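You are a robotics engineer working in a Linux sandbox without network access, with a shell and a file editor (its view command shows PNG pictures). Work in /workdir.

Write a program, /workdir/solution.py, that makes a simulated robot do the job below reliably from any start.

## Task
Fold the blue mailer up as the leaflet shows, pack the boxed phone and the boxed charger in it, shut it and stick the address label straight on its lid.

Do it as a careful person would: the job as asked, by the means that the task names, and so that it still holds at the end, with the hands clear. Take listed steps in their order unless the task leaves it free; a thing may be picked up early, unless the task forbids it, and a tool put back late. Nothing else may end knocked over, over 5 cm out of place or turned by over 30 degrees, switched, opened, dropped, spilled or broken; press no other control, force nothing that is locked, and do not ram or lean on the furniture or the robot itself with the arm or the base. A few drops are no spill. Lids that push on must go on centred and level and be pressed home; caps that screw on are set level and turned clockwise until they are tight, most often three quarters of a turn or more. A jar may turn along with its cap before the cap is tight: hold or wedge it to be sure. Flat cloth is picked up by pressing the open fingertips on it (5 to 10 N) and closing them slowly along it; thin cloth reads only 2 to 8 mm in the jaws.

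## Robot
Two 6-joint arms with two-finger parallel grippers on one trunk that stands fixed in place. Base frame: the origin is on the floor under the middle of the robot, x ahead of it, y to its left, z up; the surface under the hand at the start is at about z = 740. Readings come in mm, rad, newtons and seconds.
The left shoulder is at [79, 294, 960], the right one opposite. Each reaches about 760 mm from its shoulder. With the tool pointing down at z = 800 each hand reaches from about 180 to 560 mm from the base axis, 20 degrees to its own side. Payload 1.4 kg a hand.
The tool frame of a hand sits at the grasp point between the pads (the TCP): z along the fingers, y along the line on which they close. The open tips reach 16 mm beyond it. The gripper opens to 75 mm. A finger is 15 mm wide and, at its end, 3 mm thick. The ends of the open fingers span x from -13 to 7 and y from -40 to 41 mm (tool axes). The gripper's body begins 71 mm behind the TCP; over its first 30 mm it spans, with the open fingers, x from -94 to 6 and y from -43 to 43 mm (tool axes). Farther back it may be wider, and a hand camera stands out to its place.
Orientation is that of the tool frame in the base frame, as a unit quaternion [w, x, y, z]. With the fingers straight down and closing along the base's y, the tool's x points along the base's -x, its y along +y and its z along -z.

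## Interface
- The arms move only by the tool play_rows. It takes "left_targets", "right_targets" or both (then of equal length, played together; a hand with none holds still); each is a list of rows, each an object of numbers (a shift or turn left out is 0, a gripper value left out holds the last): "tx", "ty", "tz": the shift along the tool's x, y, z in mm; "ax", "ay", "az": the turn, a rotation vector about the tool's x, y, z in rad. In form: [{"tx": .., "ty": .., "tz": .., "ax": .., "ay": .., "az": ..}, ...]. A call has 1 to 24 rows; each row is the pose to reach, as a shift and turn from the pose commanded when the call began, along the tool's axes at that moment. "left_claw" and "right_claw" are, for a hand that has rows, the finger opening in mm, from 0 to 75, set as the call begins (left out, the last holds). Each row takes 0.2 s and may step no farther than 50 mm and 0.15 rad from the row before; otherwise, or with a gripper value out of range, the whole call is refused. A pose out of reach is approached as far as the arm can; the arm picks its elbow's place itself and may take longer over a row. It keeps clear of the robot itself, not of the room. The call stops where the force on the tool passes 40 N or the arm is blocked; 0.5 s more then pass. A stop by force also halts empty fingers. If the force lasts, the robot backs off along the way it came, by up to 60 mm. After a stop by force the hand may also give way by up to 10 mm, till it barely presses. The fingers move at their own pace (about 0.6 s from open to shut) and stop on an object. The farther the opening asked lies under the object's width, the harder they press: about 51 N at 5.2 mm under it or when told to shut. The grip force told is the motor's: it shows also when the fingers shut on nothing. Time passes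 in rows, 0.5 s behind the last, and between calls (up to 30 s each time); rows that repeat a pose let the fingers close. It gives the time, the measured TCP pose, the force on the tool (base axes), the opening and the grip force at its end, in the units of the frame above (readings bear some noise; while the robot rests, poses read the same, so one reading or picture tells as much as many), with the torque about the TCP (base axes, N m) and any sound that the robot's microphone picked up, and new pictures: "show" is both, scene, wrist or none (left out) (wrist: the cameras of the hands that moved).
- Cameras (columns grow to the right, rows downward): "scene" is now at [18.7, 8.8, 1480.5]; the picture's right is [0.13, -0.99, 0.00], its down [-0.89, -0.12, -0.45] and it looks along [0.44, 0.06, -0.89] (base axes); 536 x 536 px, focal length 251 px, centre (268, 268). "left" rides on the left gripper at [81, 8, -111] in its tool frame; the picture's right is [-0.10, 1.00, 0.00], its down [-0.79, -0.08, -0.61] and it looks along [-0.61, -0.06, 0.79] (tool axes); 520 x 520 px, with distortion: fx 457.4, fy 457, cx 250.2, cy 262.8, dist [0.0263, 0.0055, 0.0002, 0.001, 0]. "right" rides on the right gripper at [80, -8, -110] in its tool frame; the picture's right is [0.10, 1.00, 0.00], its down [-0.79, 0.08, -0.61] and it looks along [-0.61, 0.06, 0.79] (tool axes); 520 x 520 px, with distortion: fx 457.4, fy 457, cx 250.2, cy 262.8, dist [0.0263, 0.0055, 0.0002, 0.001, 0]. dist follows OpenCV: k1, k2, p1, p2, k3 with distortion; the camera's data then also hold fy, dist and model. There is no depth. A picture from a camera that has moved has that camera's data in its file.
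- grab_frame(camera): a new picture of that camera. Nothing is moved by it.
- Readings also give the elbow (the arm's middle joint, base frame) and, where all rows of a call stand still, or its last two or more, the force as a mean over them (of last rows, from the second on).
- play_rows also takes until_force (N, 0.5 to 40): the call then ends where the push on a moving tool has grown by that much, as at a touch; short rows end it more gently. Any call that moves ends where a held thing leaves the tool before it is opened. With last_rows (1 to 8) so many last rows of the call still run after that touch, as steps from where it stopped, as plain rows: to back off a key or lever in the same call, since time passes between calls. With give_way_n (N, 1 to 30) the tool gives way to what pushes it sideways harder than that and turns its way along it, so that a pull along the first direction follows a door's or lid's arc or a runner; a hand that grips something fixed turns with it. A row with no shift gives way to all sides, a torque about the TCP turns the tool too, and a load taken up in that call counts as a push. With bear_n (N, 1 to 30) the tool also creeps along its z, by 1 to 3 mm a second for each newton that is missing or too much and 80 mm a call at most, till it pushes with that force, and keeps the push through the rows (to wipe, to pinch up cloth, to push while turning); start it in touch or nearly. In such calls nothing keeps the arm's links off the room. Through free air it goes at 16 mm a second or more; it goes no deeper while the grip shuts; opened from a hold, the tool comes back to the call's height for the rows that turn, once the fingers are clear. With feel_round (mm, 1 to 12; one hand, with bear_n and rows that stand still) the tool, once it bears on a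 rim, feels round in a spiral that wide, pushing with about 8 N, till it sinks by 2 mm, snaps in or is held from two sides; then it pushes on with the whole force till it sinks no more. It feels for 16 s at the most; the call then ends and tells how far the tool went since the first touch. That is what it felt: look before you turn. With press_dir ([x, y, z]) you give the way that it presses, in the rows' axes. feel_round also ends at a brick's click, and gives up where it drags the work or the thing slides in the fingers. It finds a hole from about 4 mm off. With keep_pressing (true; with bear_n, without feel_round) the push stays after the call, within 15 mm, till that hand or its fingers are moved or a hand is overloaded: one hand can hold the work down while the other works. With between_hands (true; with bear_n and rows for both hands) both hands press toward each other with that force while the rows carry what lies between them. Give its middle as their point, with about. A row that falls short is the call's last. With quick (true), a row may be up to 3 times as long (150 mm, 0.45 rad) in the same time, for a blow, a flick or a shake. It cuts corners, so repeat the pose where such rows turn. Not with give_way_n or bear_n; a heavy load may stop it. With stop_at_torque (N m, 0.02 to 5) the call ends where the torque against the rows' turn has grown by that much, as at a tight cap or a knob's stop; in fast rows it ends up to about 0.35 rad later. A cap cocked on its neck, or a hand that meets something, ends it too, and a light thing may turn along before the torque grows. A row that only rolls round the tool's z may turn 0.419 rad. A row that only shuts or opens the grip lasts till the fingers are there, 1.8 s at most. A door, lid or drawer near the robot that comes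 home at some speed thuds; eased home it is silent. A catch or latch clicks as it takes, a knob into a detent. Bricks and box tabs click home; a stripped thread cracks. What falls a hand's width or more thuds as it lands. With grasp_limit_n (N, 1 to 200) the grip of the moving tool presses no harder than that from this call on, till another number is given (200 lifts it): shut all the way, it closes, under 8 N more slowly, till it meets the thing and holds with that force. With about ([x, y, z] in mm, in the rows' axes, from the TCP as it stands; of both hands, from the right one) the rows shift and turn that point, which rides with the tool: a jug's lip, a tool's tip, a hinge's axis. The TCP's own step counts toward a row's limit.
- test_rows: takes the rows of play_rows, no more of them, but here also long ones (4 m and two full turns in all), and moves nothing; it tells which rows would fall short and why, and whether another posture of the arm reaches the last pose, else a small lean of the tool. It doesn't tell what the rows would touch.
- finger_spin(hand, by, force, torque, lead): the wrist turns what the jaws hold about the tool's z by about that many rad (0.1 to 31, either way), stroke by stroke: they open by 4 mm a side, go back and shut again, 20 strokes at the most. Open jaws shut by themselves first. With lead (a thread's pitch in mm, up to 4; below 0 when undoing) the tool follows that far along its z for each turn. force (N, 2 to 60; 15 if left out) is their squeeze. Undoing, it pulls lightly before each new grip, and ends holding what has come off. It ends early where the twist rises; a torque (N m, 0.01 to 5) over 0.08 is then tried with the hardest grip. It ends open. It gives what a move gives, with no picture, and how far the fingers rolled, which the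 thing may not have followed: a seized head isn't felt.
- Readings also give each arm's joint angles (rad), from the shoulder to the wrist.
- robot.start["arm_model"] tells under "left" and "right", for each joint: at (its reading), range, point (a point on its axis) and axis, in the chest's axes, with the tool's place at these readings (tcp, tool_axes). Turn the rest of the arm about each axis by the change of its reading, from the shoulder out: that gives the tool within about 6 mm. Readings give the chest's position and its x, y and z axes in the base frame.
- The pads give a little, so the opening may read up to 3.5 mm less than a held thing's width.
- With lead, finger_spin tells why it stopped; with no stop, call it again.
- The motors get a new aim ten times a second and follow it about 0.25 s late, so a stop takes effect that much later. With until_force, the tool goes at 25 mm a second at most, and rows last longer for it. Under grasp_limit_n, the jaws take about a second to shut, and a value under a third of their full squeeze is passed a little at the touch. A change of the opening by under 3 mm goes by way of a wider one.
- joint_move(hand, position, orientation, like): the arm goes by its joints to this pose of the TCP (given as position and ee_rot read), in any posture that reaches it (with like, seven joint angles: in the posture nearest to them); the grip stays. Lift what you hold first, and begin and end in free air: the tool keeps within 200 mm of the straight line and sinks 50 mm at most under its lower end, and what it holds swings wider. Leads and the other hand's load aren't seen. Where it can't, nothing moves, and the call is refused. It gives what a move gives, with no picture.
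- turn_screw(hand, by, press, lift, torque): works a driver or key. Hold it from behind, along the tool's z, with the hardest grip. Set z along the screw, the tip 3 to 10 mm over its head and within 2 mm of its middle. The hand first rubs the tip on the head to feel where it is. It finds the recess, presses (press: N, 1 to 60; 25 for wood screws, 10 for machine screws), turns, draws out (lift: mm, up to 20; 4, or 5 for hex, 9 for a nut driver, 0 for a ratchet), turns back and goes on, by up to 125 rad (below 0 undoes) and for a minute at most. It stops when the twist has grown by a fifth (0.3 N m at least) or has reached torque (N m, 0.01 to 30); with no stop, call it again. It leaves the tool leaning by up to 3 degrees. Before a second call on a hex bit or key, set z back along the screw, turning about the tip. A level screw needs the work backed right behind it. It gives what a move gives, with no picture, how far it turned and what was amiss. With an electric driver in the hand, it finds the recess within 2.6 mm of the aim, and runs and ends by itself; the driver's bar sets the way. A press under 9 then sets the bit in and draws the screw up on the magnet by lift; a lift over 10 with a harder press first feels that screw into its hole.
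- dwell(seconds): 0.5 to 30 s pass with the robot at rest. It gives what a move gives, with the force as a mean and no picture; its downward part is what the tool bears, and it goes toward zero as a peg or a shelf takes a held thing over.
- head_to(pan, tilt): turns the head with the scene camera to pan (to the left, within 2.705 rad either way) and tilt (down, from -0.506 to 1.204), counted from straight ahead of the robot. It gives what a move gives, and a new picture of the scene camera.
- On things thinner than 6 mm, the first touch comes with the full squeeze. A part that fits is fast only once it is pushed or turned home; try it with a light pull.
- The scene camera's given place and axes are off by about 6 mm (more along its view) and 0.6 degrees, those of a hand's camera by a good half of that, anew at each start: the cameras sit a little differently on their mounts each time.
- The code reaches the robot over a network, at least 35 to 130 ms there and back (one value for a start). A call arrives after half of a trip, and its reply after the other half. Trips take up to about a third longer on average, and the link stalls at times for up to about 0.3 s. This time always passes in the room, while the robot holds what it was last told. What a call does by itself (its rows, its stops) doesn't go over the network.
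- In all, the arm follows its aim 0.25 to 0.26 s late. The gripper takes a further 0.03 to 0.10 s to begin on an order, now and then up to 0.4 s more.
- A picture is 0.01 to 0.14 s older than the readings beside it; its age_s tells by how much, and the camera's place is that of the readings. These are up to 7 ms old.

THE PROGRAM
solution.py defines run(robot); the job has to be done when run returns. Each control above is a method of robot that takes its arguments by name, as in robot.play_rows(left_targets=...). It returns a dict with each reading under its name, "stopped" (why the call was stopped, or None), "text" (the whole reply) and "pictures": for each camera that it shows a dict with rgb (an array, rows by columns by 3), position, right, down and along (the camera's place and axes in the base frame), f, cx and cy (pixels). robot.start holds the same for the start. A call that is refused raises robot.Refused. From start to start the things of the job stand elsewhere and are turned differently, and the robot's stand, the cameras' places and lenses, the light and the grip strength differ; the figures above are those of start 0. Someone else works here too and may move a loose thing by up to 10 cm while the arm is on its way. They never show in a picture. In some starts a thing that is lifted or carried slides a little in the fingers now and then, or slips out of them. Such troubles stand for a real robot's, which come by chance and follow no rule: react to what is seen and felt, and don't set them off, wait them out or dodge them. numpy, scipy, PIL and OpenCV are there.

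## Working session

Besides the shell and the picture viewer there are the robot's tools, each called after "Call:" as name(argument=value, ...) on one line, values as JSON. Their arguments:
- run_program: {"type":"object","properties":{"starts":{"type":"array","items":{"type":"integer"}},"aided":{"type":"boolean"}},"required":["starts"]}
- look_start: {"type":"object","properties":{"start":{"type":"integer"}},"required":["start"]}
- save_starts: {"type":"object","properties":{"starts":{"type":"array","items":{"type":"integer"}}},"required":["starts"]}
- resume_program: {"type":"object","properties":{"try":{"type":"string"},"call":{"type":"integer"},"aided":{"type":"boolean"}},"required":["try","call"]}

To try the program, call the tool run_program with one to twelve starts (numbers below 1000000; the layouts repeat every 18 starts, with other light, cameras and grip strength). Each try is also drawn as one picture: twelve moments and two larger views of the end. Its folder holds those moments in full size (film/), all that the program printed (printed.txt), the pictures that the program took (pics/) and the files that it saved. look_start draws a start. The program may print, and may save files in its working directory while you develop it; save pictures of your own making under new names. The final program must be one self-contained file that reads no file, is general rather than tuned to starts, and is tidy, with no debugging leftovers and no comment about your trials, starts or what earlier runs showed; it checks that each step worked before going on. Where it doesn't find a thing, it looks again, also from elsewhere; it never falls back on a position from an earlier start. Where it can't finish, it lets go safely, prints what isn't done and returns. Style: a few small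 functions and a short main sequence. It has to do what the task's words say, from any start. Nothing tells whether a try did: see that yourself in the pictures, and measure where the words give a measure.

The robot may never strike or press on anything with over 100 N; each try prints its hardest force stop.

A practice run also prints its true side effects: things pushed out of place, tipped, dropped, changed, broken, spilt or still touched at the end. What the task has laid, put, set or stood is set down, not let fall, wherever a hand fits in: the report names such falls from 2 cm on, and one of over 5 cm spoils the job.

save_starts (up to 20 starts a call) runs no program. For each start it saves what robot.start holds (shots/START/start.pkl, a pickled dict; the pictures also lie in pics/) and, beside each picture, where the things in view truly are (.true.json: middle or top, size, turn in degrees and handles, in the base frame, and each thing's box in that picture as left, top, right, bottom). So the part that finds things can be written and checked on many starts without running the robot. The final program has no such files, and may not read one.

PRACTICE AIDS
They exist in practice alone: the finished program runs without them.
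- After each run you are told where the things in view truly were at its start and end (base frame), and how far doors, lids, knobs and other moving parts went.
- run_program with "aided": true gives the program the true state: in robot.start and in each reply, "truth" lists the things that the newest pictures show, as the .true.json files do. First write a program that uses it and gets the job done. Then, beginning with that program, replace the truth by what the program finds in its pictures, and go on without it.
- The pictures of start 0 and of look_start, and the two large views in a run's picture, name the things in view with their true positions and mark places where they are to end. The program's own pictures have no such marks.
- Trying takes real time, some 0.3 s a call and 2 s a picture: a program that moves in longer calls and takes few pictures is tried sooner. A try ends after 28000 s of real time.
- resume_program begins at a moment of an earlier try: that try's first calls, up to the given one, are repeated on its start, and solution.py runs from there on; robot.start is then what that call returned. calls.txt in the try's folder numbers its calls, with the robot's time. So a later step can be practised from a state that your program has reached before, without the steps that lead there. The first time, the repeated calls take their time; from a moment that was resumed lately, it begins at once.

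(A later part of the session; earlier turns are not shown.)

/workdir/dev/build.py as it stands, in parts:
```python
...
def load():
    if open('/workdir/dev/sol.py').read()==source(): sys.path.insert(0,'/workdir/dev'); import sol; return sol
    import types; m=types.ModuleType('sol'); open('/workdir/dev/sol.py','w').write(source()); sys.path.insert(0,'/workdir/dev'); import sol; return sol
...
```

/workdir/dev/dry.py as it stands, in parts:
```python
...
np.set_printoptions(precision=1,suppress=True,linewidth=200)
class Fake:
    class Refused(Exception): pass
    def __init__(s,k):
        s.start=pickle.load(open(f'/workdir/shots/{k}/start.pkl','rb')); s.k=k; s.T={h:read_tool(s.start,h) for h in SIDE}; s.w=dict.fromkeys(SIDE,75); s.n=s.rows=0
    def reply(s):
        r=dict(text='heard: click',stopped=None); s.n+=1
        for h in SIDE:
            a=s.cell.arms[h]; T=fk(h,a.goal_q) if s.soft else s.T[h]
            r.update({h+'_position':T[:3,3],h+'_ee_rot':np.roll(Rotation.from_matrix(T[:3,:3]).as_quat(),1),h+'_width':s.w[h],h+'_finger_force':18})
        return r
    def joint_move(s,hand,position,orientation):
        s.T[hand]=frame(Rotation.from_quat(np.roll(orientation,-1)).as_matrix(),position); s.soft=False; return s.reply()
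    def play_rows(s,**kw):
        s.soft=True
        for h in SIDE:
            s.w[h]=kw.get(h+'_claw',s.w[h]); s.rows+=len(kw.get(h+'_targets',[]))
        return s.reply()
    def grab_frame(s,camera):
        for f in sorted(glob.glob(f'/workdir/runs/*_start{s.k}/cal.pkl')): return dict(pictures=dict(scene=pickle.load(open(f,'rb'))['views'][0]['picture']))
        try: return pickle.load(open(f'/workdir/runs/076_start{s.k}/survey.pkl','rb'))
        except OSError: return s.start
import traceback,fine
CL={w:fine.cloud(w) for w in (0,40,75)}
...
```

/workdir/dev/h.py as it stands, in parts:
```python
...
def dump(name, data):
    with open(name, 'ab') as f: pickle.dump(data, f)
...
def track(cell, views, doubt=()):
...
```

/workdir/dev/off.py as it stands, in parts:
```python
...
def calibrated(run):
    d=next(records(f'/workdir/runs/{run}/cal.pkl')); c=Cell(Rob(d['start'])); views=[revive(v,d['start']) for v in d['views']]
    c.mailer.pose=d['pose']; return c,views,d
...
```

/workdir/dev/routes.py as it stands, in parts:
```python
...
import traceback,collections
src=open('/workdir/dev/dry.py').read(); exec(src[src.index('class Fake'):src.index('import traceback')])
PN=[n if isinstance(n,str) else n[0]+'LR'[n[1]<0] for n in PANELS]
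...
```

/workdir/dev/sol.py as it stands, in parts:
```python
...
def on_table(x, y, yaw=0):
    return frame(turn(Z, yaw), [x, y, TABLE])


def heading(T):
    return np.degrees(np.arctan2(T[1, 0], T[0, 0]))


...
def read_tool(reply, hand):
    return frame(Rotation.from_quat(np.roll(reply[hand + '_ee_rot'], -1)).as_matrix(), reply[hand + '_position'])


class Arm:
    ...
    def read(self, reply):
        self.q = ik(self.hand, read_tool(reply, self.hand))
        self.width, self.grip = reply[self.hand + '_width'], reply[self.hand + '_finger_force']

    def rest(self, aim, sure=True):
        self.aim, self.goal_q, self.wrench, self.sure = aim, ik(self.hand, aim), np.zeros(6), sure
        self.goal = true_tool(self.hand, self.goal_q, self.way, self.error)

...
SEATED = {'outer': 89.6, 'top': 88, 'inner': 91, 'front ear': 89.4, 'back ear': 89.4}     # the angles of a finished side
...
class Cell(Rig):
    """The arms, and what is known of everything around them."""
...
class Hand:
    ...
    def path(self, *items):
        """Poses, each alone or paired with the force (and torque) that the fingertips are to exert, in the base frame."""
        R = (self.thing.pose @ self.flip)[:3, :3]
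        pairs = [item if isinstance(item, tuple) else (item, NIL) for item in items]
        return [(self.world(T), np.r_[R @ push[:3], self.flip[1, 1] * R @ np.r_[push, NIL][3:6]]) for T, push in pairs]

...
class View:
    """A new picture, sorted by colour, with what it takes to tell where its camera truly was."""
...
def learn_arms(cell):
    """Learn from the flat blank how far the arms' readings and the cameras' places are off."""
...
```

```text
truly, parts that move: blue mailer right front ear turns from 90 (shut) to 0 (open) degrees: -0 at the start, -23 to 172 on the way, 89.4 at the end; blue mailer left front ear turns from 90 (shut) to 0 (open) degrees: -0 at the start, -23 to 172 on the way, 89.4 at the end; blue mailer left outer wall turns from 90 (shut) to 0 (open) degrees: -0 at the start, -0 to 92 on the way, 89.6 at the end; blue mailer left wall top turns from 90 (shut) to 0 (open) degrees: -0 at the start, -1.6 to 94.7 on the way, 94.1 at the end; blue mailer right inner wall turns from 90 (shut) to 0 (open) degrees: -0 at the start, -0.2 to 108.5 on the way, 96.2 at the end; blue mailer right wall top turns from 90 (shut) to 0 (open) degrees: -0 at the start, -0.3 to 88.8 on the way, 83.1 at the end; blue mailer left inner wall turns from 90 (shut) to 0 (open) degrees: -0 at the start, -0.1 to 106.2 on the way, 85.3 at the end; blue mailer front wall turns from 90 (shut) to 0 (open) degrees: 0 at the start, 0 to 147.6 on the way, 84.9 at the end

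start 209: the program ran to its end; ended at 1511 s after 819 calls; force stops 1, the hardest at 40 N; side effects: none; picture: runs/103_start209/film.png
truly, at the start (base frame, mm): blue mailer middle [371.0, 120.0, 741.0], turned -117.0 degrees; boxed phone middle [282.0, -300.0, 749.0], turned 60.0 degrees; blue mailer inside top [374.0, 118.0, 743.0], turned -117.0 degrees; boxed charger middle [437.0, -247.0, 750.0], turned 45.0 degrees; address label middle [394.0, 444.0, 815.0], turned -105.0 degrees; blue mailer front wall middle [297.0, 158.0, 741.0], turned to 0.0 degrees (shut 90.0, open 0.0); blue mailer right inner wall middle [282.0, -52.0, 741.0], turned to -0.0 degrees (shut 90.0, open 0.0); blue mailer right wall top middle [297.0, -22.0, 741.0], turned to -0.0 degrees (shut 90.0, open 0.0); blue mailer right outer wall middle [313.0, 9.0, 741.0], turned to -0.0 degrees (shut 90.0, open 0.0); blue mailer right back ear middle [391.0, -18.0, 741.0], turned to 0.0 degrees (shut 90.0, open 0.0); blue mailer right front ear middle [247.0, 57.0, 741.0], turned to -0.0 degrees (shut 90.0, open 0.0); blue mailer left front ear middle [350.0, 257.0, 741.0], turned to -0.0 degrees (shut 90.0, open 0.0); blue mailer back wall middle [445.0, 82.0, 741.0], turned to -0.0 degrees (shut 90.0, open 0.0); blue mailer right lid wing middle [468.0, -49.0, 741.0], turned to 0.0 degrees (shut 90.0, open 0.0); blue mailer left outer wall middle [428.0, 231.0, 741.0], turned to -0.0 degrees (shut 90.0, open 0.0); blue mailer left wall top middle [444.0, 262.0, 741.0], turned to -0.0 degrees (shut 90.0, open 0.0)
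truly, at the end (base frame, mm): blue mailer middle [376.0, 34.0, 741.0], turned -112.0 degrees; address label middle [362.0, 19.0, 804.0], turned -112.0 degrees; blue mailer left wall top middle [410.0, 118.0, 805.0], turned to 86.1 degrees (shut 90.0, open 0.0); blue mailer left front ear middle [379.0, 130.0, 774.0], turned to 89.4 degrees (shut 90.0, open 0.0); label feeder middle [435.0, 432.0, 777.0], turned -105.0 degrees; blue mailer right wall top middle [342.0, -50.0, 805.0], turned to 85.9 degrees (shut 90.0, open 0.0); blue mailer left lid wing middle [408.0, 110.0, 779.0], turned to 89.1 degrees (shut 90.0, open 0.0); blue mailer left outer wall middle [411.0, 121.0, 773.0], turned to 89.6 degrees (shut 90.0, open 0.0); blue mailer left inner wall middle [408.0, 114.0, 774.0], turned to 93.3 degrees (shut 90.0, open 0.0); blue mailer front wall middle [325.0, 55.0, 772.0], turned to 83.1 degrees (shut 90.0, open 0.0); blue mailer tuck flap middle [330.0, 52.0, 772.0], turned to 88.0 degrees (shut 90.0, open 0.0); blue mailer right outer wall middle [341.0, -53.0, 773.0], turned to 89.6 degrees (shut 90.0, open 0.0); blue mailer right front ear middle [312.0, -37.0, 774.0], turned to 89.4 degrees (shut 90.0, open 0.0); blue mailer right lid wing middle [346.0, -43.0, 779.0], turned to 89.1 degrees (shut 90.0, open 0.0); blue mailer lid middle [376.0, 34.0, 802.0], turned to 91.4 degrees (shut 90.0, open 0.0); blue mailer right inner wall middle [344.0, -46.0, 774.0], turned to 93.5 degrees (shut 90.0, open 0.0)
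truly, parts that move: blue mailer front wall turns from 90 (shut) to 0 (open) degrees: 0 at the start, 0 to 147.7 on the way, 83.1 at the end; blue mailer right inner wall turns from 90 (shut) to 0 (open) degrees: -0 at the start, -0.4 to 110.1 on the way, 93.5 at the end; blue mailer right wall top turns from 90 (shut) to 0 (open) degrees: -0 at the start, -0.7 to 88.8 on the way, 85.9 at the end; blue mailer right outer wall turns from 90 (shut) to 0 (open) degrees: -0 at the start, -0.7 to 92.1 on the way, 89.6 at the end; blue mailer right back ear turns from 90 (shut) to 0 (open) degrees: 0 at the start, -27.5 to 172 on the way, 89.5 at the end; blue mailer right front ear turns from 90 (shut) to 0 (open) degrees: -0 at the start, -23 to 172 on the way, 89.4 at the end; blue mailer left front ear turns from 90 (shut) to 0 (open) degrees: -0 at the start, -23 to 172 on the way, 89.4 at the end; blue mailer back wall turns from 90 (shut) to 0 (open) degrees: -0 at the start, -0.3 to 148.3 on the way, 91.2 at the end
```

View /workdir/runs/103_start201/film.png

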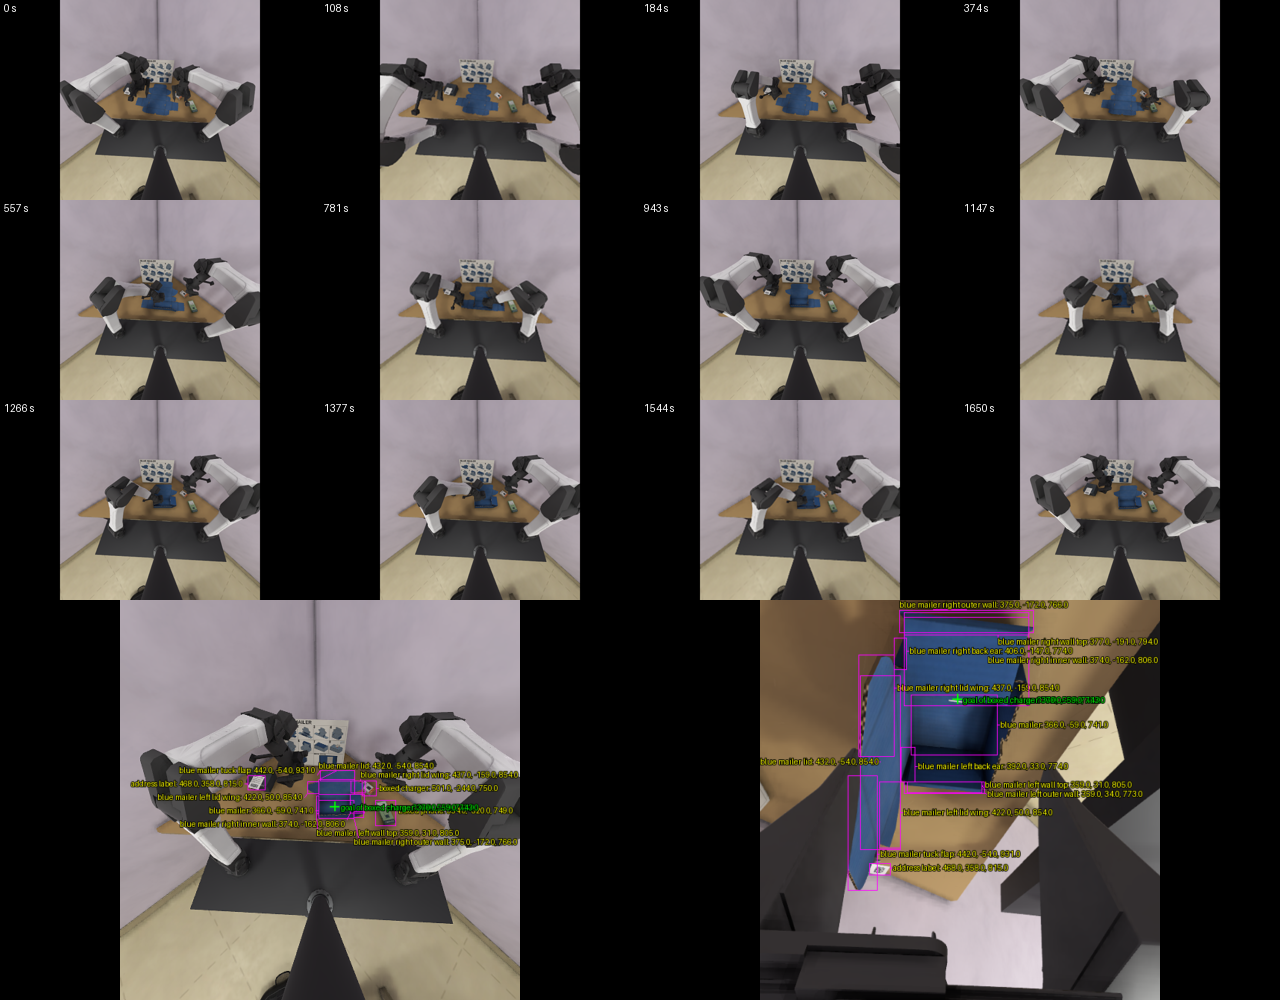

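View /workdir/runs/103_start198/film.png

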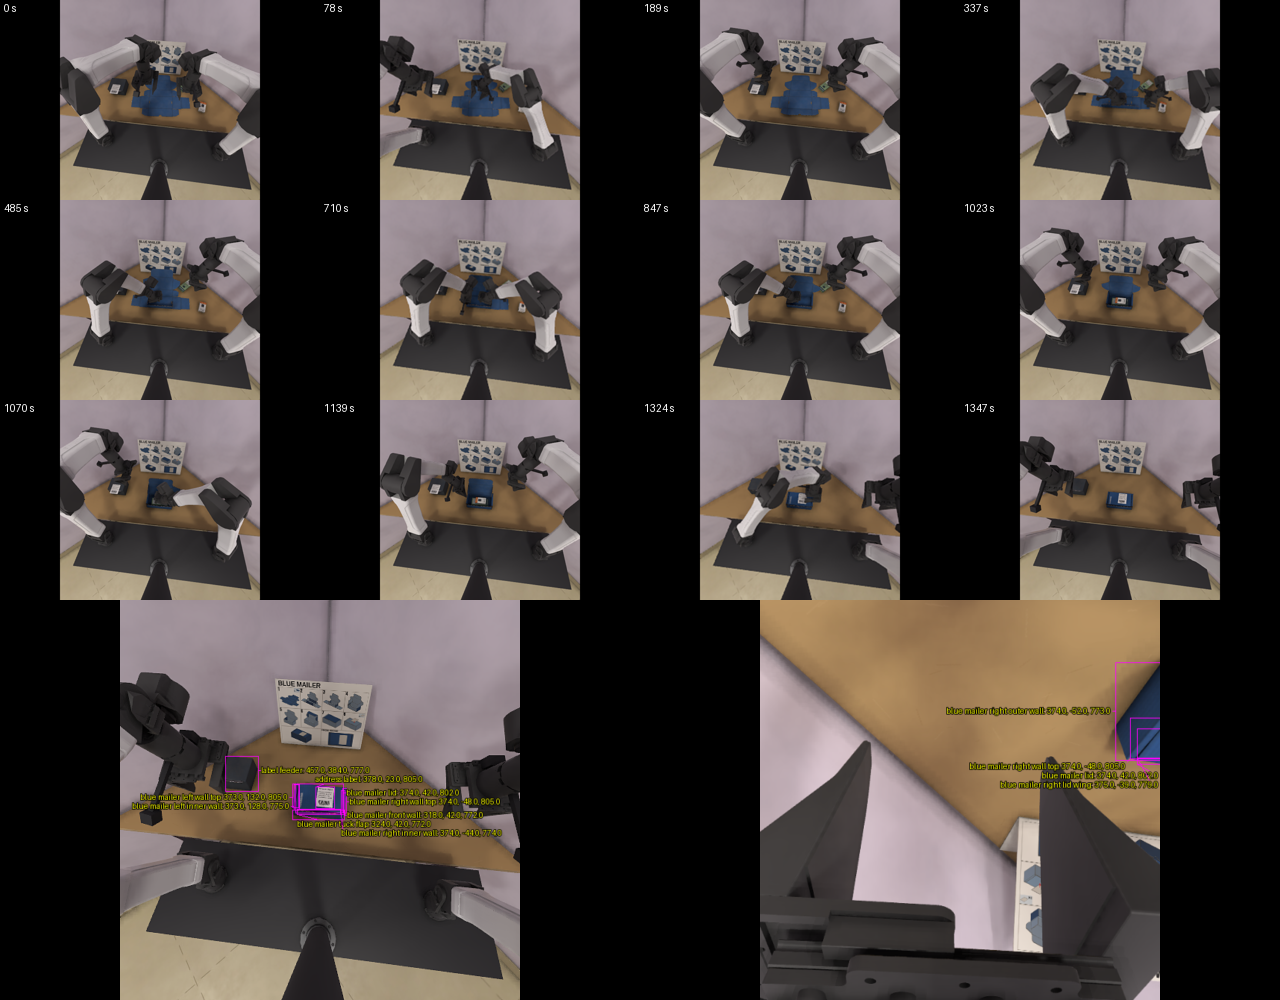

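```bash
cd /workdir; cp solution.py keep/plain_103.py; cp -r src /tmp/src_103; ls runs/103_start201 runs/103_start201/pics | head -30; ls runs/103_start201/pics | wc -l; sed -n 1,5p runs/103_start201/calls.txt | cut -c1-300; tail -5 runs/103_start201/calls.txt | cut -c1-300; cat dev/h.py
```

```text
runs/103_start201:
calls.txt
film
film.png
pics
printed.txt
solution.py

runs/103_start201/pics:
000_left.json
000_left.png
000_right.json
000_right.png
000_scene.json
000_scene.png
006_scene.json
006_scene.png
011_left.json
011_left.png
013_left.json
013_left.png
016_left.json
016_left.png
019_left.json
019_left.png
021_left.json
021_left.png
024_left.json
024_left.png
027_left.json
246
1 1.2 s joint_move
2 2.9 s joint_move
3 4.2 s joint_move
4 5.9 s joint_move
5 6.1 s grab_frame
823 1639.6 s play_rows
824 1642.3 s play_rows
825 1643.2 s joint_move
826 1644.5 s play_rows
827 1649.9 s play_rows
# ---- dev harness (options set above: UNTIL, RESUME, TRUTH, ...)
import sys, os, pickle, time, traceback, copy
np.set_printoptions(precision=1, suppress=True, linewidth=250)
OPT = lambda k, d=None: globals().get(k, d)
LOG = open('log.txt', 'w', buffering=1)
def log(*a): print(*a, file=LOG)
AB = {'front wall':'F','back wall':'B','lid':'Lid','tuck flap':'Tk','left front ear':'lfe','right front ear':'rfe','left back ear':'lbe','right back ear':'rbe','left outer wall':'lo','left wall top':'lt','left inner wall':'li','right outer wall':'ro','right wall top':'rt','right inner wall':'ri','left lid wing':'lw','right lid wing':'rw'}
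KEY = {'front wall':'front','back wall':'back','lid':'lid','tuck flap':'tuck',**{f'{h} {a}':(b,s) for h,s in SIDE.items() for a,b in (('front ear','front ear'),('back ear','back ear'),('outer wall','outer'),('wall top','top'),('inner wall','inner'),('lid wing','wing'))}}
SHORT = {KEY[k]: v for k, v in AB.items()}
def show(A): return ' '.join(f'{SHORT[k]}={v:.0f}' for k, v in A.items() if abs(v) > 1.5)
class Spy:
    def __init__(s, robot):
        s.r, s.n, s.start, s.Refused, s.T, s.fresh, s.cell, s.clock = robot, 0, robot.start, robot.Refused, {}, {}, None, 0
        s.note(robot.start)
    def note(s, r):
        s.fresh = {t['name']: t for t in r.get('truth', [])}
        for n, t in s.fresh.items():
            if not n.startswith('blue') and n in s.T:
                a, b = (np.array(x.get('centre', x.get('top', NIL))) for x in (t, s.T[n]))
                if np.abs(a - b).max() > 8 and not (s.cell and max(a.width for a in s.cell.arms.values() if a.grip > 15 or a is s.cell.arms['left']) and any(a.grip > 15 and a.width > 30 for a in s.cell.arms.values())): log('   MOVED', s.n, n, b, '->', a, t.get('yaw'))
        s.T.update(s.fresh); s.clock = r.get('clock', s.clock)
    def __getattr__(s, name):
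        def f(**kw):
            try: r = getattr(s.r, name)(**kw)
            except s.Refused as e: s.n += 1; log('   REFUSED', s.n, name, e); raise
            s.n += 1; s.note(r); s.last = r
            extra = [l for l in r['text'].split('\n') if not l.startswith(('left_', 'right_', 'chest', 'head', 'clock', 'taken', 'stops so')) and 'joints allow' not in l]
            if extra: log('   !', s.n, extra)
            if name == 'joint_move' and s.n > 60: log('   SWING', s.n, kw['hand'], np.array(r['left_contact_force']), np.array(r['right_contact_force']), s.cell.held)
            return r
        return f
    def angles(s): return {KEY[n[12:]]: t['now'] for n, t in s.T.items() if n[12:] in KEY and n.startswith('blue')}
    def pose(s):
        m = s.T.get('blue mailer')
        if not m: return None
        P, Q = [(0, 0)], [m['centre'][:2]]
        for n, p in (('front wall', (-51.6, 0)), ('back wall', (51.6, 0)), ('left outer wall', (0, 93.2)), ('right outer wall', (0, -93.2))):
            if 'blue mailer ' + n in s.fresh: P.append(p); Q.append(s.fresh['blue mailer ' + n]['pivot'][:2])
        P, Q = np.array(P, float), np.array(Q, float); a = m['yaw'] + 90; H = (P - P.mean(0)).T @ (Q - Q.mean(0))
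        if len(P) > 3: a = np.degrees(np.arctan2(H[0, 1] - H[1, 0], H[0, 0] + H[1, 1]))
        return on_table(*(Q.mean(0) - turn(Z, a)[:2, :2] @ P.mean(0)), a)
    def state(s):
        M = s.pose()
        return '' if M is None else f"M[{M[0,3]:.0f} {M[1,3]:.0f} {heading(M):.1f}]" + (f" t{s.T['blue mailer']['tilt']:.0f}" if s.T['blue mailer']['tilt'] > .5 else '') + ' ' + show(s.angles())
def caller():
    names = [f.name + ':' + str(f.lineno) for f in traceback.extract_stack() if f.name not in ('move', 'play', 'go', 'logged', '_move', 'caller', '<lambda>', 'traced') and f.filename == __file__]
    return '/'.join(n.split(':')[0] for n in names[-2:-1]) + '/' + names[-1]
_move = Rig.move
def logged(cell, paths, **kw):
    try: _move(cell, paths, **kw)
    finally:
      for hand in paths:
        a = cell.arms[hand]; dump('servo.pkl', (cell.robot.n, hand, caller(), a.goal_q, a.q, ik(hand, a.aim), a.way, a.wrench, kw, cell.robot.last[hand + '_contact_force']))
        M = inv(cell.mailer.pose); p, g = apply(M @ a.pose, 16 * Z), apply(M @ a.goal, 16 * Z)
        log(f'{cell.robot.n:3d} {caller():28s} {hand[0]} {p} e{p-g} w{a.width:.0f} g{a.grip:.0f} r{np.linalg.norm(cell.robot.last[hand+"_contact_force"]):.0f} |', cell.robot.state())
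        if OPT('FILM') and any(k in caller() for k in FILM): cell.robot.grab_frame(camera='scene'); cell.robot.grab_frame(camera=hand)
Rig.move = logged
def dump(name, data):
    with open(name, 'ab') as f: pickle.dump(data, f)
def bare(view):
    v = copy.copy(view); v.__dict__ = {k: x for k, x in view.__dict__.items() if k in ('name', 'picture', 'given', 'mount', 'q', 'way', 'camera', 'tint')}
    return v.__dict__
def pose_err(P, M): return f'[{P[0,3]-M[0,3]:.1f} {P[1,3]-M[1,3]:.1f} {heading(P)-heading(M):.1f}]'
_track = track
def track(cell, views, doubt=()):
    t = time.process_time(); rob = cell.robot; pose, A = _track(cell, views, doubt); TA, TM = rob.angles(), rob.pose()
    dump('looks.pkl', dict(n=rob.n, views=[bare(v) for v in views], pose=cell.mailer.pose, angles=dict(cell.angles), doubt=list(doubt), TA=TA, TM=TM, T=rob.T, held=cell.held, arms={h: a.shape for h, a in cell.arms.items()}))
    if TM is None: log(f'{rob.n:3d}   TRACK', pose[:2, 3], f'{heading(pose):.1f}', show(A)); return pose, A
    log(f'{rob.n:3d}   TRACK {[v.name[0] for v in views]} err', pose_err(pose, TM), ' '.join(f'{SHORT[k]}:{A[k]:.0f}/{v:.0f}' for k, v in TA.items() if abs(A[k] - v) > 3 or k in doubt), f'({time.process_time()-t:.1f}s)')
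    if OPT('TRUTH'):
        A = {**A, **TA}
        if gap(pose, TM) @ [1, 100] > 9 or TRUTH > 1: pose = TM
    return pose, A
_calibrate = calibrate
def calibrate(cell, views):
    t = time.process_time(); dump('cal.pkl', dict(views=[bare(v) for v in views], pose=cell.mailer.pose, TM=cell.robot.pose(), start=cell.robot.start))
    r = _calibrate(cell, views); TM = cell.robot.pose()
    log('    CAL', r, TM is not None and pose_err(cell.mailer.pose, TM), f'({time.process_time()-t:.1f}s)'); return r
def keep(cell, k, what):
    rob = cell.robot; cell.robot = None
    dump('states.pkl', dict(k=k, what=what, n=rob.n, cell=pickle.dumps(cell.__dict__ | dict(arms={h: a.__dict__ for h, a in cell.arms.items()}, mailer=cell.mailer.__dict__, label=cell.label.__dict__, goods=[g.__dict__ for g in cell.goods])), T=rob.T, start=rob.start if k == 0 or OPT('RESUME') else None))
    cell.robot = rob
def records(path):
    with open(path, 'rb') as f:
        while f.peek(1): yield pickle.load(f)
def restore(rob):
    global RESUME
    if isinstance(RESUME, dict): RESUME = RESUME[int(os.getcwd().split('start')[-1].split('_')[0])]
    all_ = list(records(f'/workdir/runs/{RESUME[0]}/states.pkl')); st = [s for s in all_ if s['n'] == RESUME[1]][-1]
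    rob.start, rob.n, rob.T = all_[0]['start'], st['n'], st['T']; cell = Cell(rob); d = pickle.loads(st['cell'])
    for h, a in d.pop('arms').items(): cell.arms[h].__dict__.update(a)
    for t, x in zip([cell.mailer, cell.label, *cell.goods], [d.pop('mailer'), d.pop('label'), *d.pop('goods')]): t.__dict__.update(x)
    cell.__dict__.update(d, robot=rob); return cell, st['k']
class Enough(Exception): pass
def _init(s, *a):
    Exception.__init__(s, *a); log('   TROUBLE', *a)
Trouble.__init__ = _init
_find_thing = find_thing
def find_thing(view, thing, *a):
    pose, score = _find_thing(view, thing, *a); log('      find', view.name, thing.name, pose[:3, 3], f'{heading(pose):.0f} score {score:.2f}'); return pose, score
def run(robot):
    rob = Spy(robot); t0 = time.time(); what = 'prepare'
    cell, first = restore(rob) if OPT('RESUME') else (Cell(rob), -1)
    rob.cell = cell
    try:
        if first < 0: prepare(cell)
        if OPT('experiment'): keep(cell, max(first, 0), 'exp'); log('=== exp', rob.n); experiment(cell); raise Enough
        for k, (what, *task) in enumerate(job(cell)):
            if k < first: continue
            keep(cell, k, what); log(f'=== {k} {what} (call {rob.n}, clock {rob.clock:.0f}, real {time.time()-t0:.0f}, cpu {time.process_time():.0f})', rob.state())
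            if k == OPT('UNTIL'): raise Enough
            step(cell, *task, **({'tries': TRIES} if OPT('TRIES') else {}))
        what = 'END'
    except Enough: pass
    except Exception as e:
        log(traceback.format_exc()); what += ' FAILED ' + repr(e)
        with suppress(Exception): let_go(cell)
    keep(cell, 99, 'stop'); log('=== stop', what, rob.state(), [t for n, t in rob.T.items() if 'label' in n]); print(what, rob.n, rob.state())
```

```bash
cd /workdir/runs/103_start201; python3 - <<'E'
import glob,re,cv2,numpy as np
calls={int(l.split()[0]):l.split() for l in open('calls.txt')}
sc=sorted(glob.glob('pics/*_scene.png')); print([f[5:8] for f in sc])
s=''
for n in range(500,828): s+=f"{n}:{float(calls[n][1]):.0f}{calls[n][3][0]}{' '.join(calls[n][4:])} "
print(s)
E
cat pics/006_scene.json | head -c 600
```

```text
['000', '006', '069', '075', '078', '086', '100', '108', '112', '115', '129', '135', '148', '154', '167', '173', '186', '191', '208', '216', '234', '248', '272', '277', '301', '307', '332', '357', '364', '390', '459', '470', '479', '483', '497', '501', '572', '580', '622', '630', '673', '681', '719', '726', '763', '770', '814', '822', '861']
500:1005p 501:1006p 502:1007p 503:1008p 504:1009p 505:1011p 506:1013p 507:1014p 508:1016p 509:1018p 510:1019p 511:1022p 512:1023p 513:1025p 514:1026p 515:1028p 516:1030p 517:1032p 518:1034p 519:1036p 520:1038p 521:1040p 522:1042p 523:1043p 524:1045p 525:1047p 526:1049p 527:1052p 528:1053p 529:1056p 530:1057p 531:1058p 532:1060p 533:1061j 534:1064p 535:1068p 536:1068g 537:1068g 538:1073p 539:1074j 540:1075p 541:1081p 542:1087p 543:1088p 544:1088g 545:1089g 546:1091p 547:1092p 548:1094p 549:1099p 550:1102p 551:1104p 552:1106p 553:1108p 554:1109p 555:1111p 556:1113p 557:1114p 558:1121p 559:1122p 560:1124p 561:1126p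 562:1127p 563:1130p 564:1132p 565:1134p 566:1135p 567:1136p 568:1139p 569:1142p 570:1143p 571:1146p 572:1147p 573:1149p 574:1151p 575:1152p 576:1154p 577:1156p 578:1157p 579:1158p 580:1160p 581:1160j 582:1162p 583:1168p 584:1170p 585:1170g 586:1170g 587:1174p 588:1175j 589:1176p 590:1180p 591:1186p 592:1188p 593:1188g 594:1188g 595:1190p 596:1191p 597:1193p 598:1199p 599:1202p 600:1203p 601:1205p 602:1207p 603:1209p 604:1210p 605:1212p 606:1214p 607:1216p 608:1217p 609:1219p 610:1220p 611:1222p 612:1224p 613:1225p 614:1228p 615:1229p 616:1232p 617:1233p 618:1235p 619:1238p 620:1239p 621:1242p 622:1243p 623:1245p 624:1247p 625:1248p 626:1251p 627:1252p 628:1253p 629:1254p 630:1255p 631:1256j 632:1258p 633:1264p 634:1265p 635:1266g 636:1266g 637:1270p 638:1271j 639:1272p 640:1278p 641:1284p 642:1286p 643:1286g 644:1286g 645:1288p 646:1289p 647:1291p 648:1296p 649:1300p 650:1301p 651:1303p 652:1304p 653:1306p 654:1307p 655:1310p 656:1311p 657:1313p 658:1314p 659:1316p 660:1318p 661:1320p 662:1323p 663:1324p 664:1327p 665:1328p 666:1330p 667:1333p 668:1334p 669:1336p 670:1338p 671:1340p 672:1342p 673:1344p 674:1346p 675:1347p 676:1348p 677:1350p 678:1352p 679:1357p 680:1357g 681:1357g 682:1362p 683:1363p 684:1369p 685:1375p 686:1376p 687:1377g 688:1377g 689:1379p 690:1380p 691:1382p 692:1388p 693:1391p 694:1392p 695:1394p 696:1396p 697:1398p 698:1399p 699:1401p 700:1402p 701:1405p 702:1406p 703:1408p 704:1409p 705:1411p 706:1414p 707:1415p 708:1418p 709:1419p 710:1421p 711:1424p 712:1425p 713:1428p 714:1429p 715:1431p 716:1434p 717:1436p 718:1438p 719:1439p 720:1440p 721:1442p 722:1444p 723:1449p 724:1449g 725:1449g 726:1454p 727:1455p 728:1459p 729:1465p 730:1466p 731:1466g 732:1467g 733:1469p 734:1470p 735:1472p 736:1478p 737:1481p 738:1482p 739:1484p 740:1485p 741:1487p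 742:1488p 743:1491p 744:1492p 745:1494p 746:1495p 747:1497p 748:1498p 749:1500p 750:1502p 751:1503p 752:1506p 753:1508p 754:1511p 755:1512p 756:1514p 757:1517p 758:1518p 759:1520p 760:1522p 761:1523p 762:1525p 763:1526p 764:1528p 765:1529p 766:1531p 767:1532p 768:1534p 769:1535p 770:1536p 771:1537j 772:1539p 773:1544p 774:1544g 775:1544g 776:1549p 777:1550j 778:1551p 779:1557p 780:1563p 781:1564p 782:1564g 783:1564g 784:1566p 785:1567p 786:1569p 787:1575p 788:1578p 789:1579p 790:1581p 791:1583p 792:1585p 793:1586p 794:1588p 795:1589p 796:1591p 797:1592p 798:1594p 799:1596p 800:1598p 801:1600p 802:1602p 803:1605p 804:1607p 805:1609p 806:1611p 807:1612p 808:1615p 809:1617p 810:1618p 811:1620p 812:1622p 813:1623p 814:1625p 815:1627p 816:1628p 817:1629p 818:1630j 819:1632p 820:1637p 821:1638g 822:1638g 823:1640p 824:1642p 825:1643j 826:1644p 827:1650p 
{"position": [20.4, 3.1, 1481.6], "right": [0.0464, -0.9989, 0.0], "down": [-0.8859, -0.0411, -0.4621], "along": [0.4616, 0.0214, -0.8868], "f": 204.3, "cx": 268.0, "cy": 268.0, "age_s": 0.108}
```

```bash
cd /workdir/runs/103_start201; ls pics | grep png | awk -F_ '$1>385' | tr '\n' ' '; python3 - <<'E'
import glob,re,cv2,numpy as np
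ims=[]
for n in ['459','470','479','483','497','501','572','622','673','719','763','861']:
    im=cv2.imread(f'pics/{n}_scene.png')[215:325,200:350]; im=cv2.resize(im,None,fx=2.6,fy=2.6,interpolation=cv2.INTER_CUBIC); cv2.putText(im,n,(5,20),0,.6,(0,255,255),2); ims.append(im)
cv2.imwrite('/tmp/v.png',np.vstack([np.hstack(ims[i:i+4]) for i in (0,4,8)]))
calls={int(l.split()[0]):l.split() for l in open('calls.txt')}
print(' '.join(f"{n}:{float(calls[n][1]):.0f}{calls[n][3][0]}" for n in range(360,501)))
E
```

```text
390_scene.png 391_left.png 459_scene.png 460_left.png 470_scene.png 471_left.png 479_scene.png 480_left.png 483_scene.png 484_right.png 497_scene.png 498_left.png 499_right.png 501_scene.png 502_left.png 572_scene.png 573_right.png 580_scene.png 581_left.png 622_scene.png 623_right.png 630_scene.png 631_left.png 673_scene.png 674_right.png 681_scene.png 682_left.png 719_scene.png 720_right.png 726_scene.png 727_left.png 763_scene.png 764_right.png 770_scene.png 771_left.png 814_scene.png 815_right.png 822_scene.png 823_left.png 861_scene.png 862_right.png 360:748p 361:750p 362:752p 363:753p 364:759p 365:762p 366:763p 367:765p 368:766p 369:770p 370:771p 371:771p 372:774p 373:777p 374:778p 375:780p 376:781p 377:782p 378:784p 379:787p 380:788p 381:789p 382:790p 383:792p 384:793p 385:794p 386:795p 387:797p 388:802p 389:804p 390:805p 391:806p 392:808p 393:810p 394:810p 395:812p 396:812p 397:813p 398:814p 399:816p 400:816p 401:818p 402:820p 403:821p 404:823p 405:824p 406:826p 407:827p 408:828p 409:830p 410:832p 411:833p 412:835p 413:836p 414:838p 415:840p 416:841p 417:843p 418:845p 419:846p 420:847p 421:848j 422:852p 423:858p 424:859p 425:859g 426:859g 427:865p 428:869p 429:870p 430:871p 431:873p 432:875p 433:876p 434:882p 435:883p 436:883g 437:883g 438:886p 439:887j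 440:889p 441:894p 442:895p 443:901p 444:906p 445:907g 446:907g 447:913p 448:915p 449:915g 450:915g 451:917p 452:918p 453:920p 454:922p 455:923p 456:924p 457:926p 458:927p 459:931p 460:933p 461:939p 462:942p 463:943g 464:943g 465:943g 466:948p 467:948g 468:949g 469:951p 470:952p 471:954p 472:960p 473:962p 474:963p 475:964p 476:966p 477:969p 478:971p 479:972p 480:973p 481:974p 482:976p 483:980p 484:980p 485:981p 486:983p 487:984p 488:986p 489:987p 490:988p 491:990p 492:995p 493:997p 494:998p 495:999p 496:1001p 497:1002p 498:1003p 499:1004p 500:1005p
```

View /tmp/v.png

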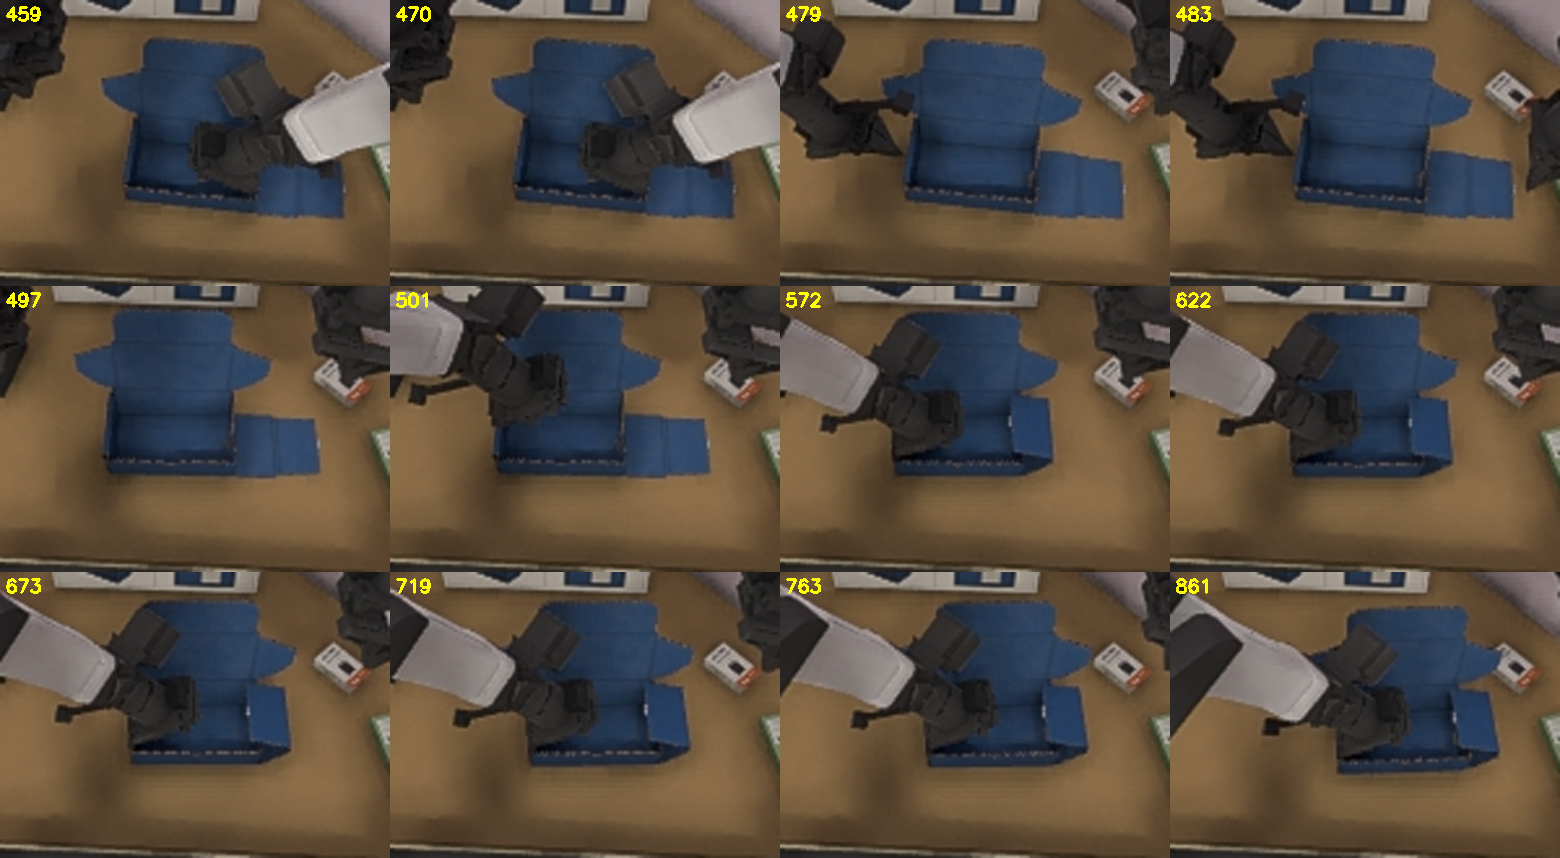

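Call:
save_starts(starts=[201])

```text
shots/201: start.pkl, pics/000_scene.true.json, pics/000_right.true.json, pics/000_left.true.json
```

```bash
cd /workdir/dev; cat > revive.py <<'E'
"""revive.py RUNDIR 'CALL,STEP,SCENEPIC,python dict of angles,seated' ...: write a states.pkl for resuming a plain try"""
import sys,json; sys.path.insert(0,'/workdir/dev')
from off import *
src=open('/workdir/dev/dry.py').read(); exec(src[src.index('class Fake'):src.index('import traceback')])
run=sys.argv[1]; D=f'/workdir/runs/{run}'; files=sorted(glob.glob(D+'/pics/*.png'),key=lambda f:int(os.path.basename(f).split('_')[0]))[3:]
def pic(f):
    d=json.load(open(f[:-3]+'json')); d['rgb']=cv2.imread(f)[...,::-1].copy(); return d
def grab(s,camera):
    f=s.files.pop(0); assert camera in f,(f,camera); return dict(pictures={camera:pic(f)})
Fake.grab_frame=grab
r=Fake(int(run.split('start')[1])); r.files=list(files); c=r.cell=Cell(r); learn_arms(c)
np.set_printoptions(precision=3); print(c.mailer.pose[:2,3],heading(c.mailer.pose),c.arms['left'].error[:6],c.arms['right'].error[:6])
with open(D+'/states.pkl','wb') as f:
    for spec in sys.argv[2:]:
        n,k,first,pose,angles,seated,extra=eval(spec); c.angles.update(angles); c.seated=set(seated); c.mailer.pose=on_table(*pose)
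        for s in seated: c.angles.update({(name,s):a for name,a in SEATED.items()})
        r.files=[x for x in files if int(os.path.basename(x).split('_')[0]) in first]; c.robot=r
        views=[View(c,x.split('_')[-1][:-4]) for x in list(r.files)]
        c.mailer.pose,c.angles=track(c,views); exec(extra); print(n,c.mailer.pose[:2,3],heading(c.mailer.pose),{k:float(v) for k,v in c.angles.items() if v})
        c.robot=None
        pickle.dump(dict(k=k,what='',n=n,cell=pickle.dumps(c.__dict__|dict(arms={h:a.__dict__ for h,a in c.arms.items()},mailer=c.mailer.__dict__,label=c.label.__dict__,goods=[g.__dict__ for g in c.goods])),T={},start=r.start,plain=True),f)
E
python3 - <<'E'
s=open('h.py').read()
s=s.replace("    cell.__dict__.update(d, robot=rob); return cell, st['k']","""    cell.__dict__.update(d, robot=rob)
    if st.get('plain'):
        now = rob.dwell(seconds=.5)
        for h, a in cell.arms.items(): a.read(now); a.rest(read_tool(now, h), False)
    return cell, st['k']""")
open('h.py','w').write(s)
E
A="'front':83,'back':83,('front ear',-1):88,('back ear',-1):88"
python3 revive.py 103_start201 "465,10,(497,498,499),(360,20,-2),{$A},[1],'c.goods[1].pose=on_table(501,-244,heading(c.goods[1].pose))'" "541,10,(572,573),(360,10,-2),{$A,('outer',-1):52,('top',-1):41,('inner',-1):71},[1],''"; cat sl.sh; cat build.py
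```

```text
[367.937  50.894] -6.234631385334801 [ 0.001  0.001 -0.003 -0.033 -0.011 -0.024] [ 0.001  0.005  0.005  0.008  0.017 -0.045]
465 [382.355  26.581] 1.2604044574359072 {'front': 84.9, 'back': 82.7, 'lid': 0.2, 'tuck': -1.1, ('front ear', 1): 89.4, ('back ear', 1): 89.4, ('wing', 1): 3.3, ('outer', 1): 89.6, ('top', 1): 88.0, ('inner', 1): 91.0, ('front ear', -1): 88.8, ('back ear', -1): 91.0, ('wing', -1): 6.2, ('outer', -1): -1.3, ('top', -1): 0.9, ('inner', -1): 0.9}
541 [383.071  15.147] 1.8536087377384194 {'front': 84.7, 'back': 82.9, 'lid': 0.7, 'tuck': -1.7, ('front ear', 1): 89.4, ('back ear', 1): 89.4, ('wing', 1): 3.2, ('outer', 1): 89.6, ('top', 1): 88.0, ('inner', 1): 91.0, ('front ear', -1): 87.8, ('back ear', -1): 87.2, ('wing', -1): 6.5, ('outer', -1): 51.4, ('top', -1): 37.9, ('inner', -1): 69.8}
#!/bin/bash
# sl.sh RUN START FROM_CALL TO_CALL 'angles regex' [drop regex]: compact log of a call range, with only some angles
awk -v a=$3 -v b=$4 '($1+0>=a && $1+0<=b) || ($1=="!" && $2+0>=a && $2+0<=b)' /workdir/runs/$1_start$2/log.txt | grep -v "${6:-/travel:\|/press:\|/lift:}" | python3 -c "
import sys,re
for l in sys.stdin:
    l=re.sub(r' +',' ',l.strip()).replace('[ ','[').replace(' ]',']').replace('step/','')
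    l=re.sub(r' (\w+)=-?\d+',lambda m:m.group(0) if re.fullmatch('$5',m.group(1)) else '',l)
    l=re.sub(r'(-?\d+)\.(\d?)(?=[ \]])',lambda m:str(round(float(m.group(0)))),l)
    print(l[:170])"
import sys,glob
def source(): return ''.join(open(f).read() for f in sorted(glob.glob('/workdir/src/p*.py')))
def load():
    if open('/workdir/dev/sol.py').read()==source(): sys.path.insert(0,'/workdir/dev'); import sol; return sol
    import types; m=types.ModuleType('sol'); open('/workdir/dev/sol.py','w').write(source()); sys.path.insert(0,'/workdir/dev'); import sol; return sol
if __name__=='__main__':
    s=source()
    if len(sys.argv)>1: s+='\n\n'+'\n'.join(sys.argv[2:])+'\n'+''.join(open(f'/workdir/dev/{n}.py').read() for n in sys.argv[1].split(','))
    open('/workdir/solution.py','w').write(s)
```

```bash
cd /workdir; python3 dev/build.py h "UNTIL=11" "TRIES=2" "RESUME=('103_start201',465)"; python3 dev/sides.py 102 | cut -c1-220
```

```text
163 l@376 S: 0/15/26 0/15/30 0/13/36 0/13/41 0/0/16 R: 0/0/16 0/0/17 54/3/21 90/7/24 B: 92/14/35 92/25/38 92/39/38 92/52/38 91/66/36 85/80/37 F: 90/90/45 90/90/71 89/91/73 Z: 89/91/73 90/78/91 CLICK
163 r@471 S: 0/14/27 0/14/33 0/14/38 0/14/44 0/0/18 R: 0/0/18 53/4/22 53/4/21 90/8/25 B: 92/15/32 92/26/37 92/40/37 92/56/35 92/72/33 85/79/37 F: 90/89/58 89/89/74 89/77/92 Z: 90/74/97 90/70/109 CLICK
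164 l@410 S: 0/14/28 0/14/34 0/13/38 0/0/15 R: 0/0/15 0/0/14 54/3/23 53/2/22 90/6/27 B: 92/14/38 92/23/42 92/36/42 91/50/42 88/72/39 F: 90/91/52 89/92/70 90/89/74 Z: 89/82/86 90/70/108 CLICK
164 r@480 S: 0/14/26 0/14/28 0/14/32 0/13/38 0/0/15 R: 0/0/15 0/0/13 52/3/23 52/3/22 90/7/25 B: 92/13/34 92/27/38 92/39/38 92/47/37 92/66/35 91/88/40 F: 89/90/53 89/90/74 Z: 89/89/76 90/70/109 CLICK
168 l@422 S: 0/-2/3 0/14/30 0/14/35 0/14/41 0/0/16 R: 0/0/16 0/0/17 54/3/22 90/8/26 B: 92/14/34 92/22/38 92/32/38 92/49/38 90/75/35 87/82/53 F: 88/90/58 89/90/74 Z: 89/90/74 90/70/106 CLICK
168 r@501 S: 0/15/24 0/15/29 0/15/34 0/13/40 0/0/15 R: 0/0/15 0/0/12 52/3/23 52/3/24 90/6/25 B: 92/12/34 92/19/40 92/31/40 92/49/39 87/77/38 F: 90/88/54 89/87/78 Z: 89/86/80 90/69/108 CLICK
169 l@348 S: 0/15/28 0/15/33 0/14/39 0/0/15 R: 0/0/15 0/0/14 54/3/23 54/3/22 90/7/27 B: 91/14/37 92/23/40 92/33/40 92/42/40 91/57/40 84/78/39 F: 90/91/48 89/92/70 89/92/71 Z: 90/89/74 91/72/101 CLICK
169 r@416 S: 0/-2/3 0/14/32 0/14/36 0/13/41 0/0/16 R: 0/0/16 53/3/21 90/7/24 B: 92/15/34 92/32/36 92/46/35 92/59/34 92/75/32 86/80/35 F: 91/89/38 89/91/70 89/90/74 Z: 90/88/76 90/70/109 CLICK
170 l@443 S: 0/14/32 0/14/35 0/14/40 0/2/16 R: 0/2/16 0/0/16 52/5/21 53/5/21 90/9/26 B: 92/16/34 92/29/37 92/35/37 92/44/37 91/59/36 91/76/34 F: 88/82/58 89/90/71 89/90/74 Z: 89/90/74 90/70/108 CLICK
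170 r@526 S: 0/15/24 0/15/28 0/15/32 0/15/36 0/0/13 R: 0/0/13 0/0/12 51/3/23 52/3/22 90/6/25 B: 92/13/35 92/25/40 92/38/40 92/51/39 91/68/37 90/81/37 F: 89/87/43 89/84/70 89/72/102 Z: 89/72/99 90/70/108 CLICK
171 l@367 S: 0/14/25 0/14/30 0/14/34 0/12/42 0/0/16 R: 0/0/16 52/3/22 53/3/22 90/7/25 B: 92/14/34 92/23/38 92/36/38 92/48/37 92/57/36 92/73/35 86/78/37 F: 91/81/53 90/89/74 90/88/76 Z: 90/87/77 90/70/104 CLICK
171 r@458 S: 0/-2/3 0/14/26 0/14/32 0/13/44 0/0/19 R: 0/0/19 54/3/23 52/3/23 91/8/29 B: 92/14/37 92/29/40 92/41/40 92/55/38 92/71/36 85/78/39 F: 89/89/61 89/88/73 90/86/79 Z: 90/85/80 90/69/107 CLICK
172 l@374 S: 0/-2/4 0/-2/3 0/13/29 0/13/34 0/13/39 0/13/43 0/0/18 R: 0/0/18 52/3/22 90/7/25 B: 92/14/34 92/28/37 92/38/37 92/51/36 92/61/35 92/76/33 88/77/36 89/77/38 F: 90/89/40 89/90/72 89/90/73 Z: 89/90/74 90/75/95 CL
172 r@477 S: 0/15/26 0/15/28 0/15/33 0/15/37 0/0/14 R: 0/0/14 52/6/20 53/6/19 90/10/23 B: 92/16/30 92/24/34 92/34/35 92/43/34 92/53/34 91/70/32 86/83/33 F: 90/90/37 90/90/71 90/90/73 Z: 90/90/74 90/79/89 CLICK
174 l@366 S: 0/14/29 0/14/33 0/13/36 0/12/43 0/0/17 R: 0/0/17 0/0/16 53/3/22 52/3/22 90/8/26 B: 92/14/34 92/24/37 92/33/37 92/42/37 92/57/37 92/73/34 88/77/36 F: 90/89/45 90/90/69 90/90/73 Z: 90/88/75 90/74/96 CLICK
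174 r@442 S: 0/14/32 0/14/36 0/14/40 0/0/16 R: 0/0/16 0/0/15 52/3/23 52/3/22 90/6/25 B: 92/14/36 92/31/38 92/42/38 92/58/37 86/79/36 F: 90/89/37 90/90/67 90/90/74 Z: 90/90/74 90/75/94 CLICK
176 l@396 S: 0/15/26 0/15/28 0/14/32 0/13/40 0/0/15 R: 0/0/15 52/3/21 53/3/21 90/6/24 B: 92/14/33 92/24/36 92/32/36 92/38/36 92/50/35 92/69/34 86/82/38 F: 88/85/57 89/90/69 90/79/89 Z: 89/75/94 90/70/109 CLICK
176 r@493 S: 0/14/31 0/14/36 0/14/40 0/0/16 R: 0/0/16 53/5/20 54/4/20 90/9/25 B: 92/14/31 92/24/36 92/32/36 92/42/36 92/50/36 91/62/35 86/82/33 F: 89/89/55 89/89/72 90/70/110 Z: 90/69/109 90/70/109 CLICK
177 l@459 S: 0/14/27 0/14/32 0/14/36 0/0/13 R: 0/0/13 52/3/24 90/6/26 B: 92/13/35 92/24/40 92/36/40 92/52/39 86/81/37 F: 89/89/47 89/90/72 89/90/74 Z: 89/89/75 90/70/103 CLICK
177 r@532 S: 0/15/30 0/15/35 0/15/39 0/2/16 R: 0/2/16 53/5/20 53/5/19 90/9/23 B: 92/17/32 92/25/35 92/35/35 92/45/35 91/61/34 90/89/34 F: 89/90/41 89/90/72 90/80/87 Z: 89/80/89 90/69/109 CLICK
185 l@416 S: 0/-2/3 0/14/32 0/14/36 0/14/40 0/0/16 R: 0/0/16 0/0/17 53/3/21 53/3/22 90/6/24 B: 91/16/38 91/29/40 91/44/40 90/58/40 84/77/39 F: 88/92/46 89/93/62 89/93/70 Z: 89/93/70 90/78/91 CLICK
185 r@571 S: 0/-2/3 0/14/28 0/14/36 0/13/41 0/0/17 R: 0/0/17 0/0/16 53/3/22 53/2/21 90/7/25 B: 92/14/33 92/25/36 92/36/36 92/50/36 92/62/35 88/79/34 F: 89/85/59 90/90/73 90/90/74 Z: 90/89/75 90/73/99 CLICK
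```

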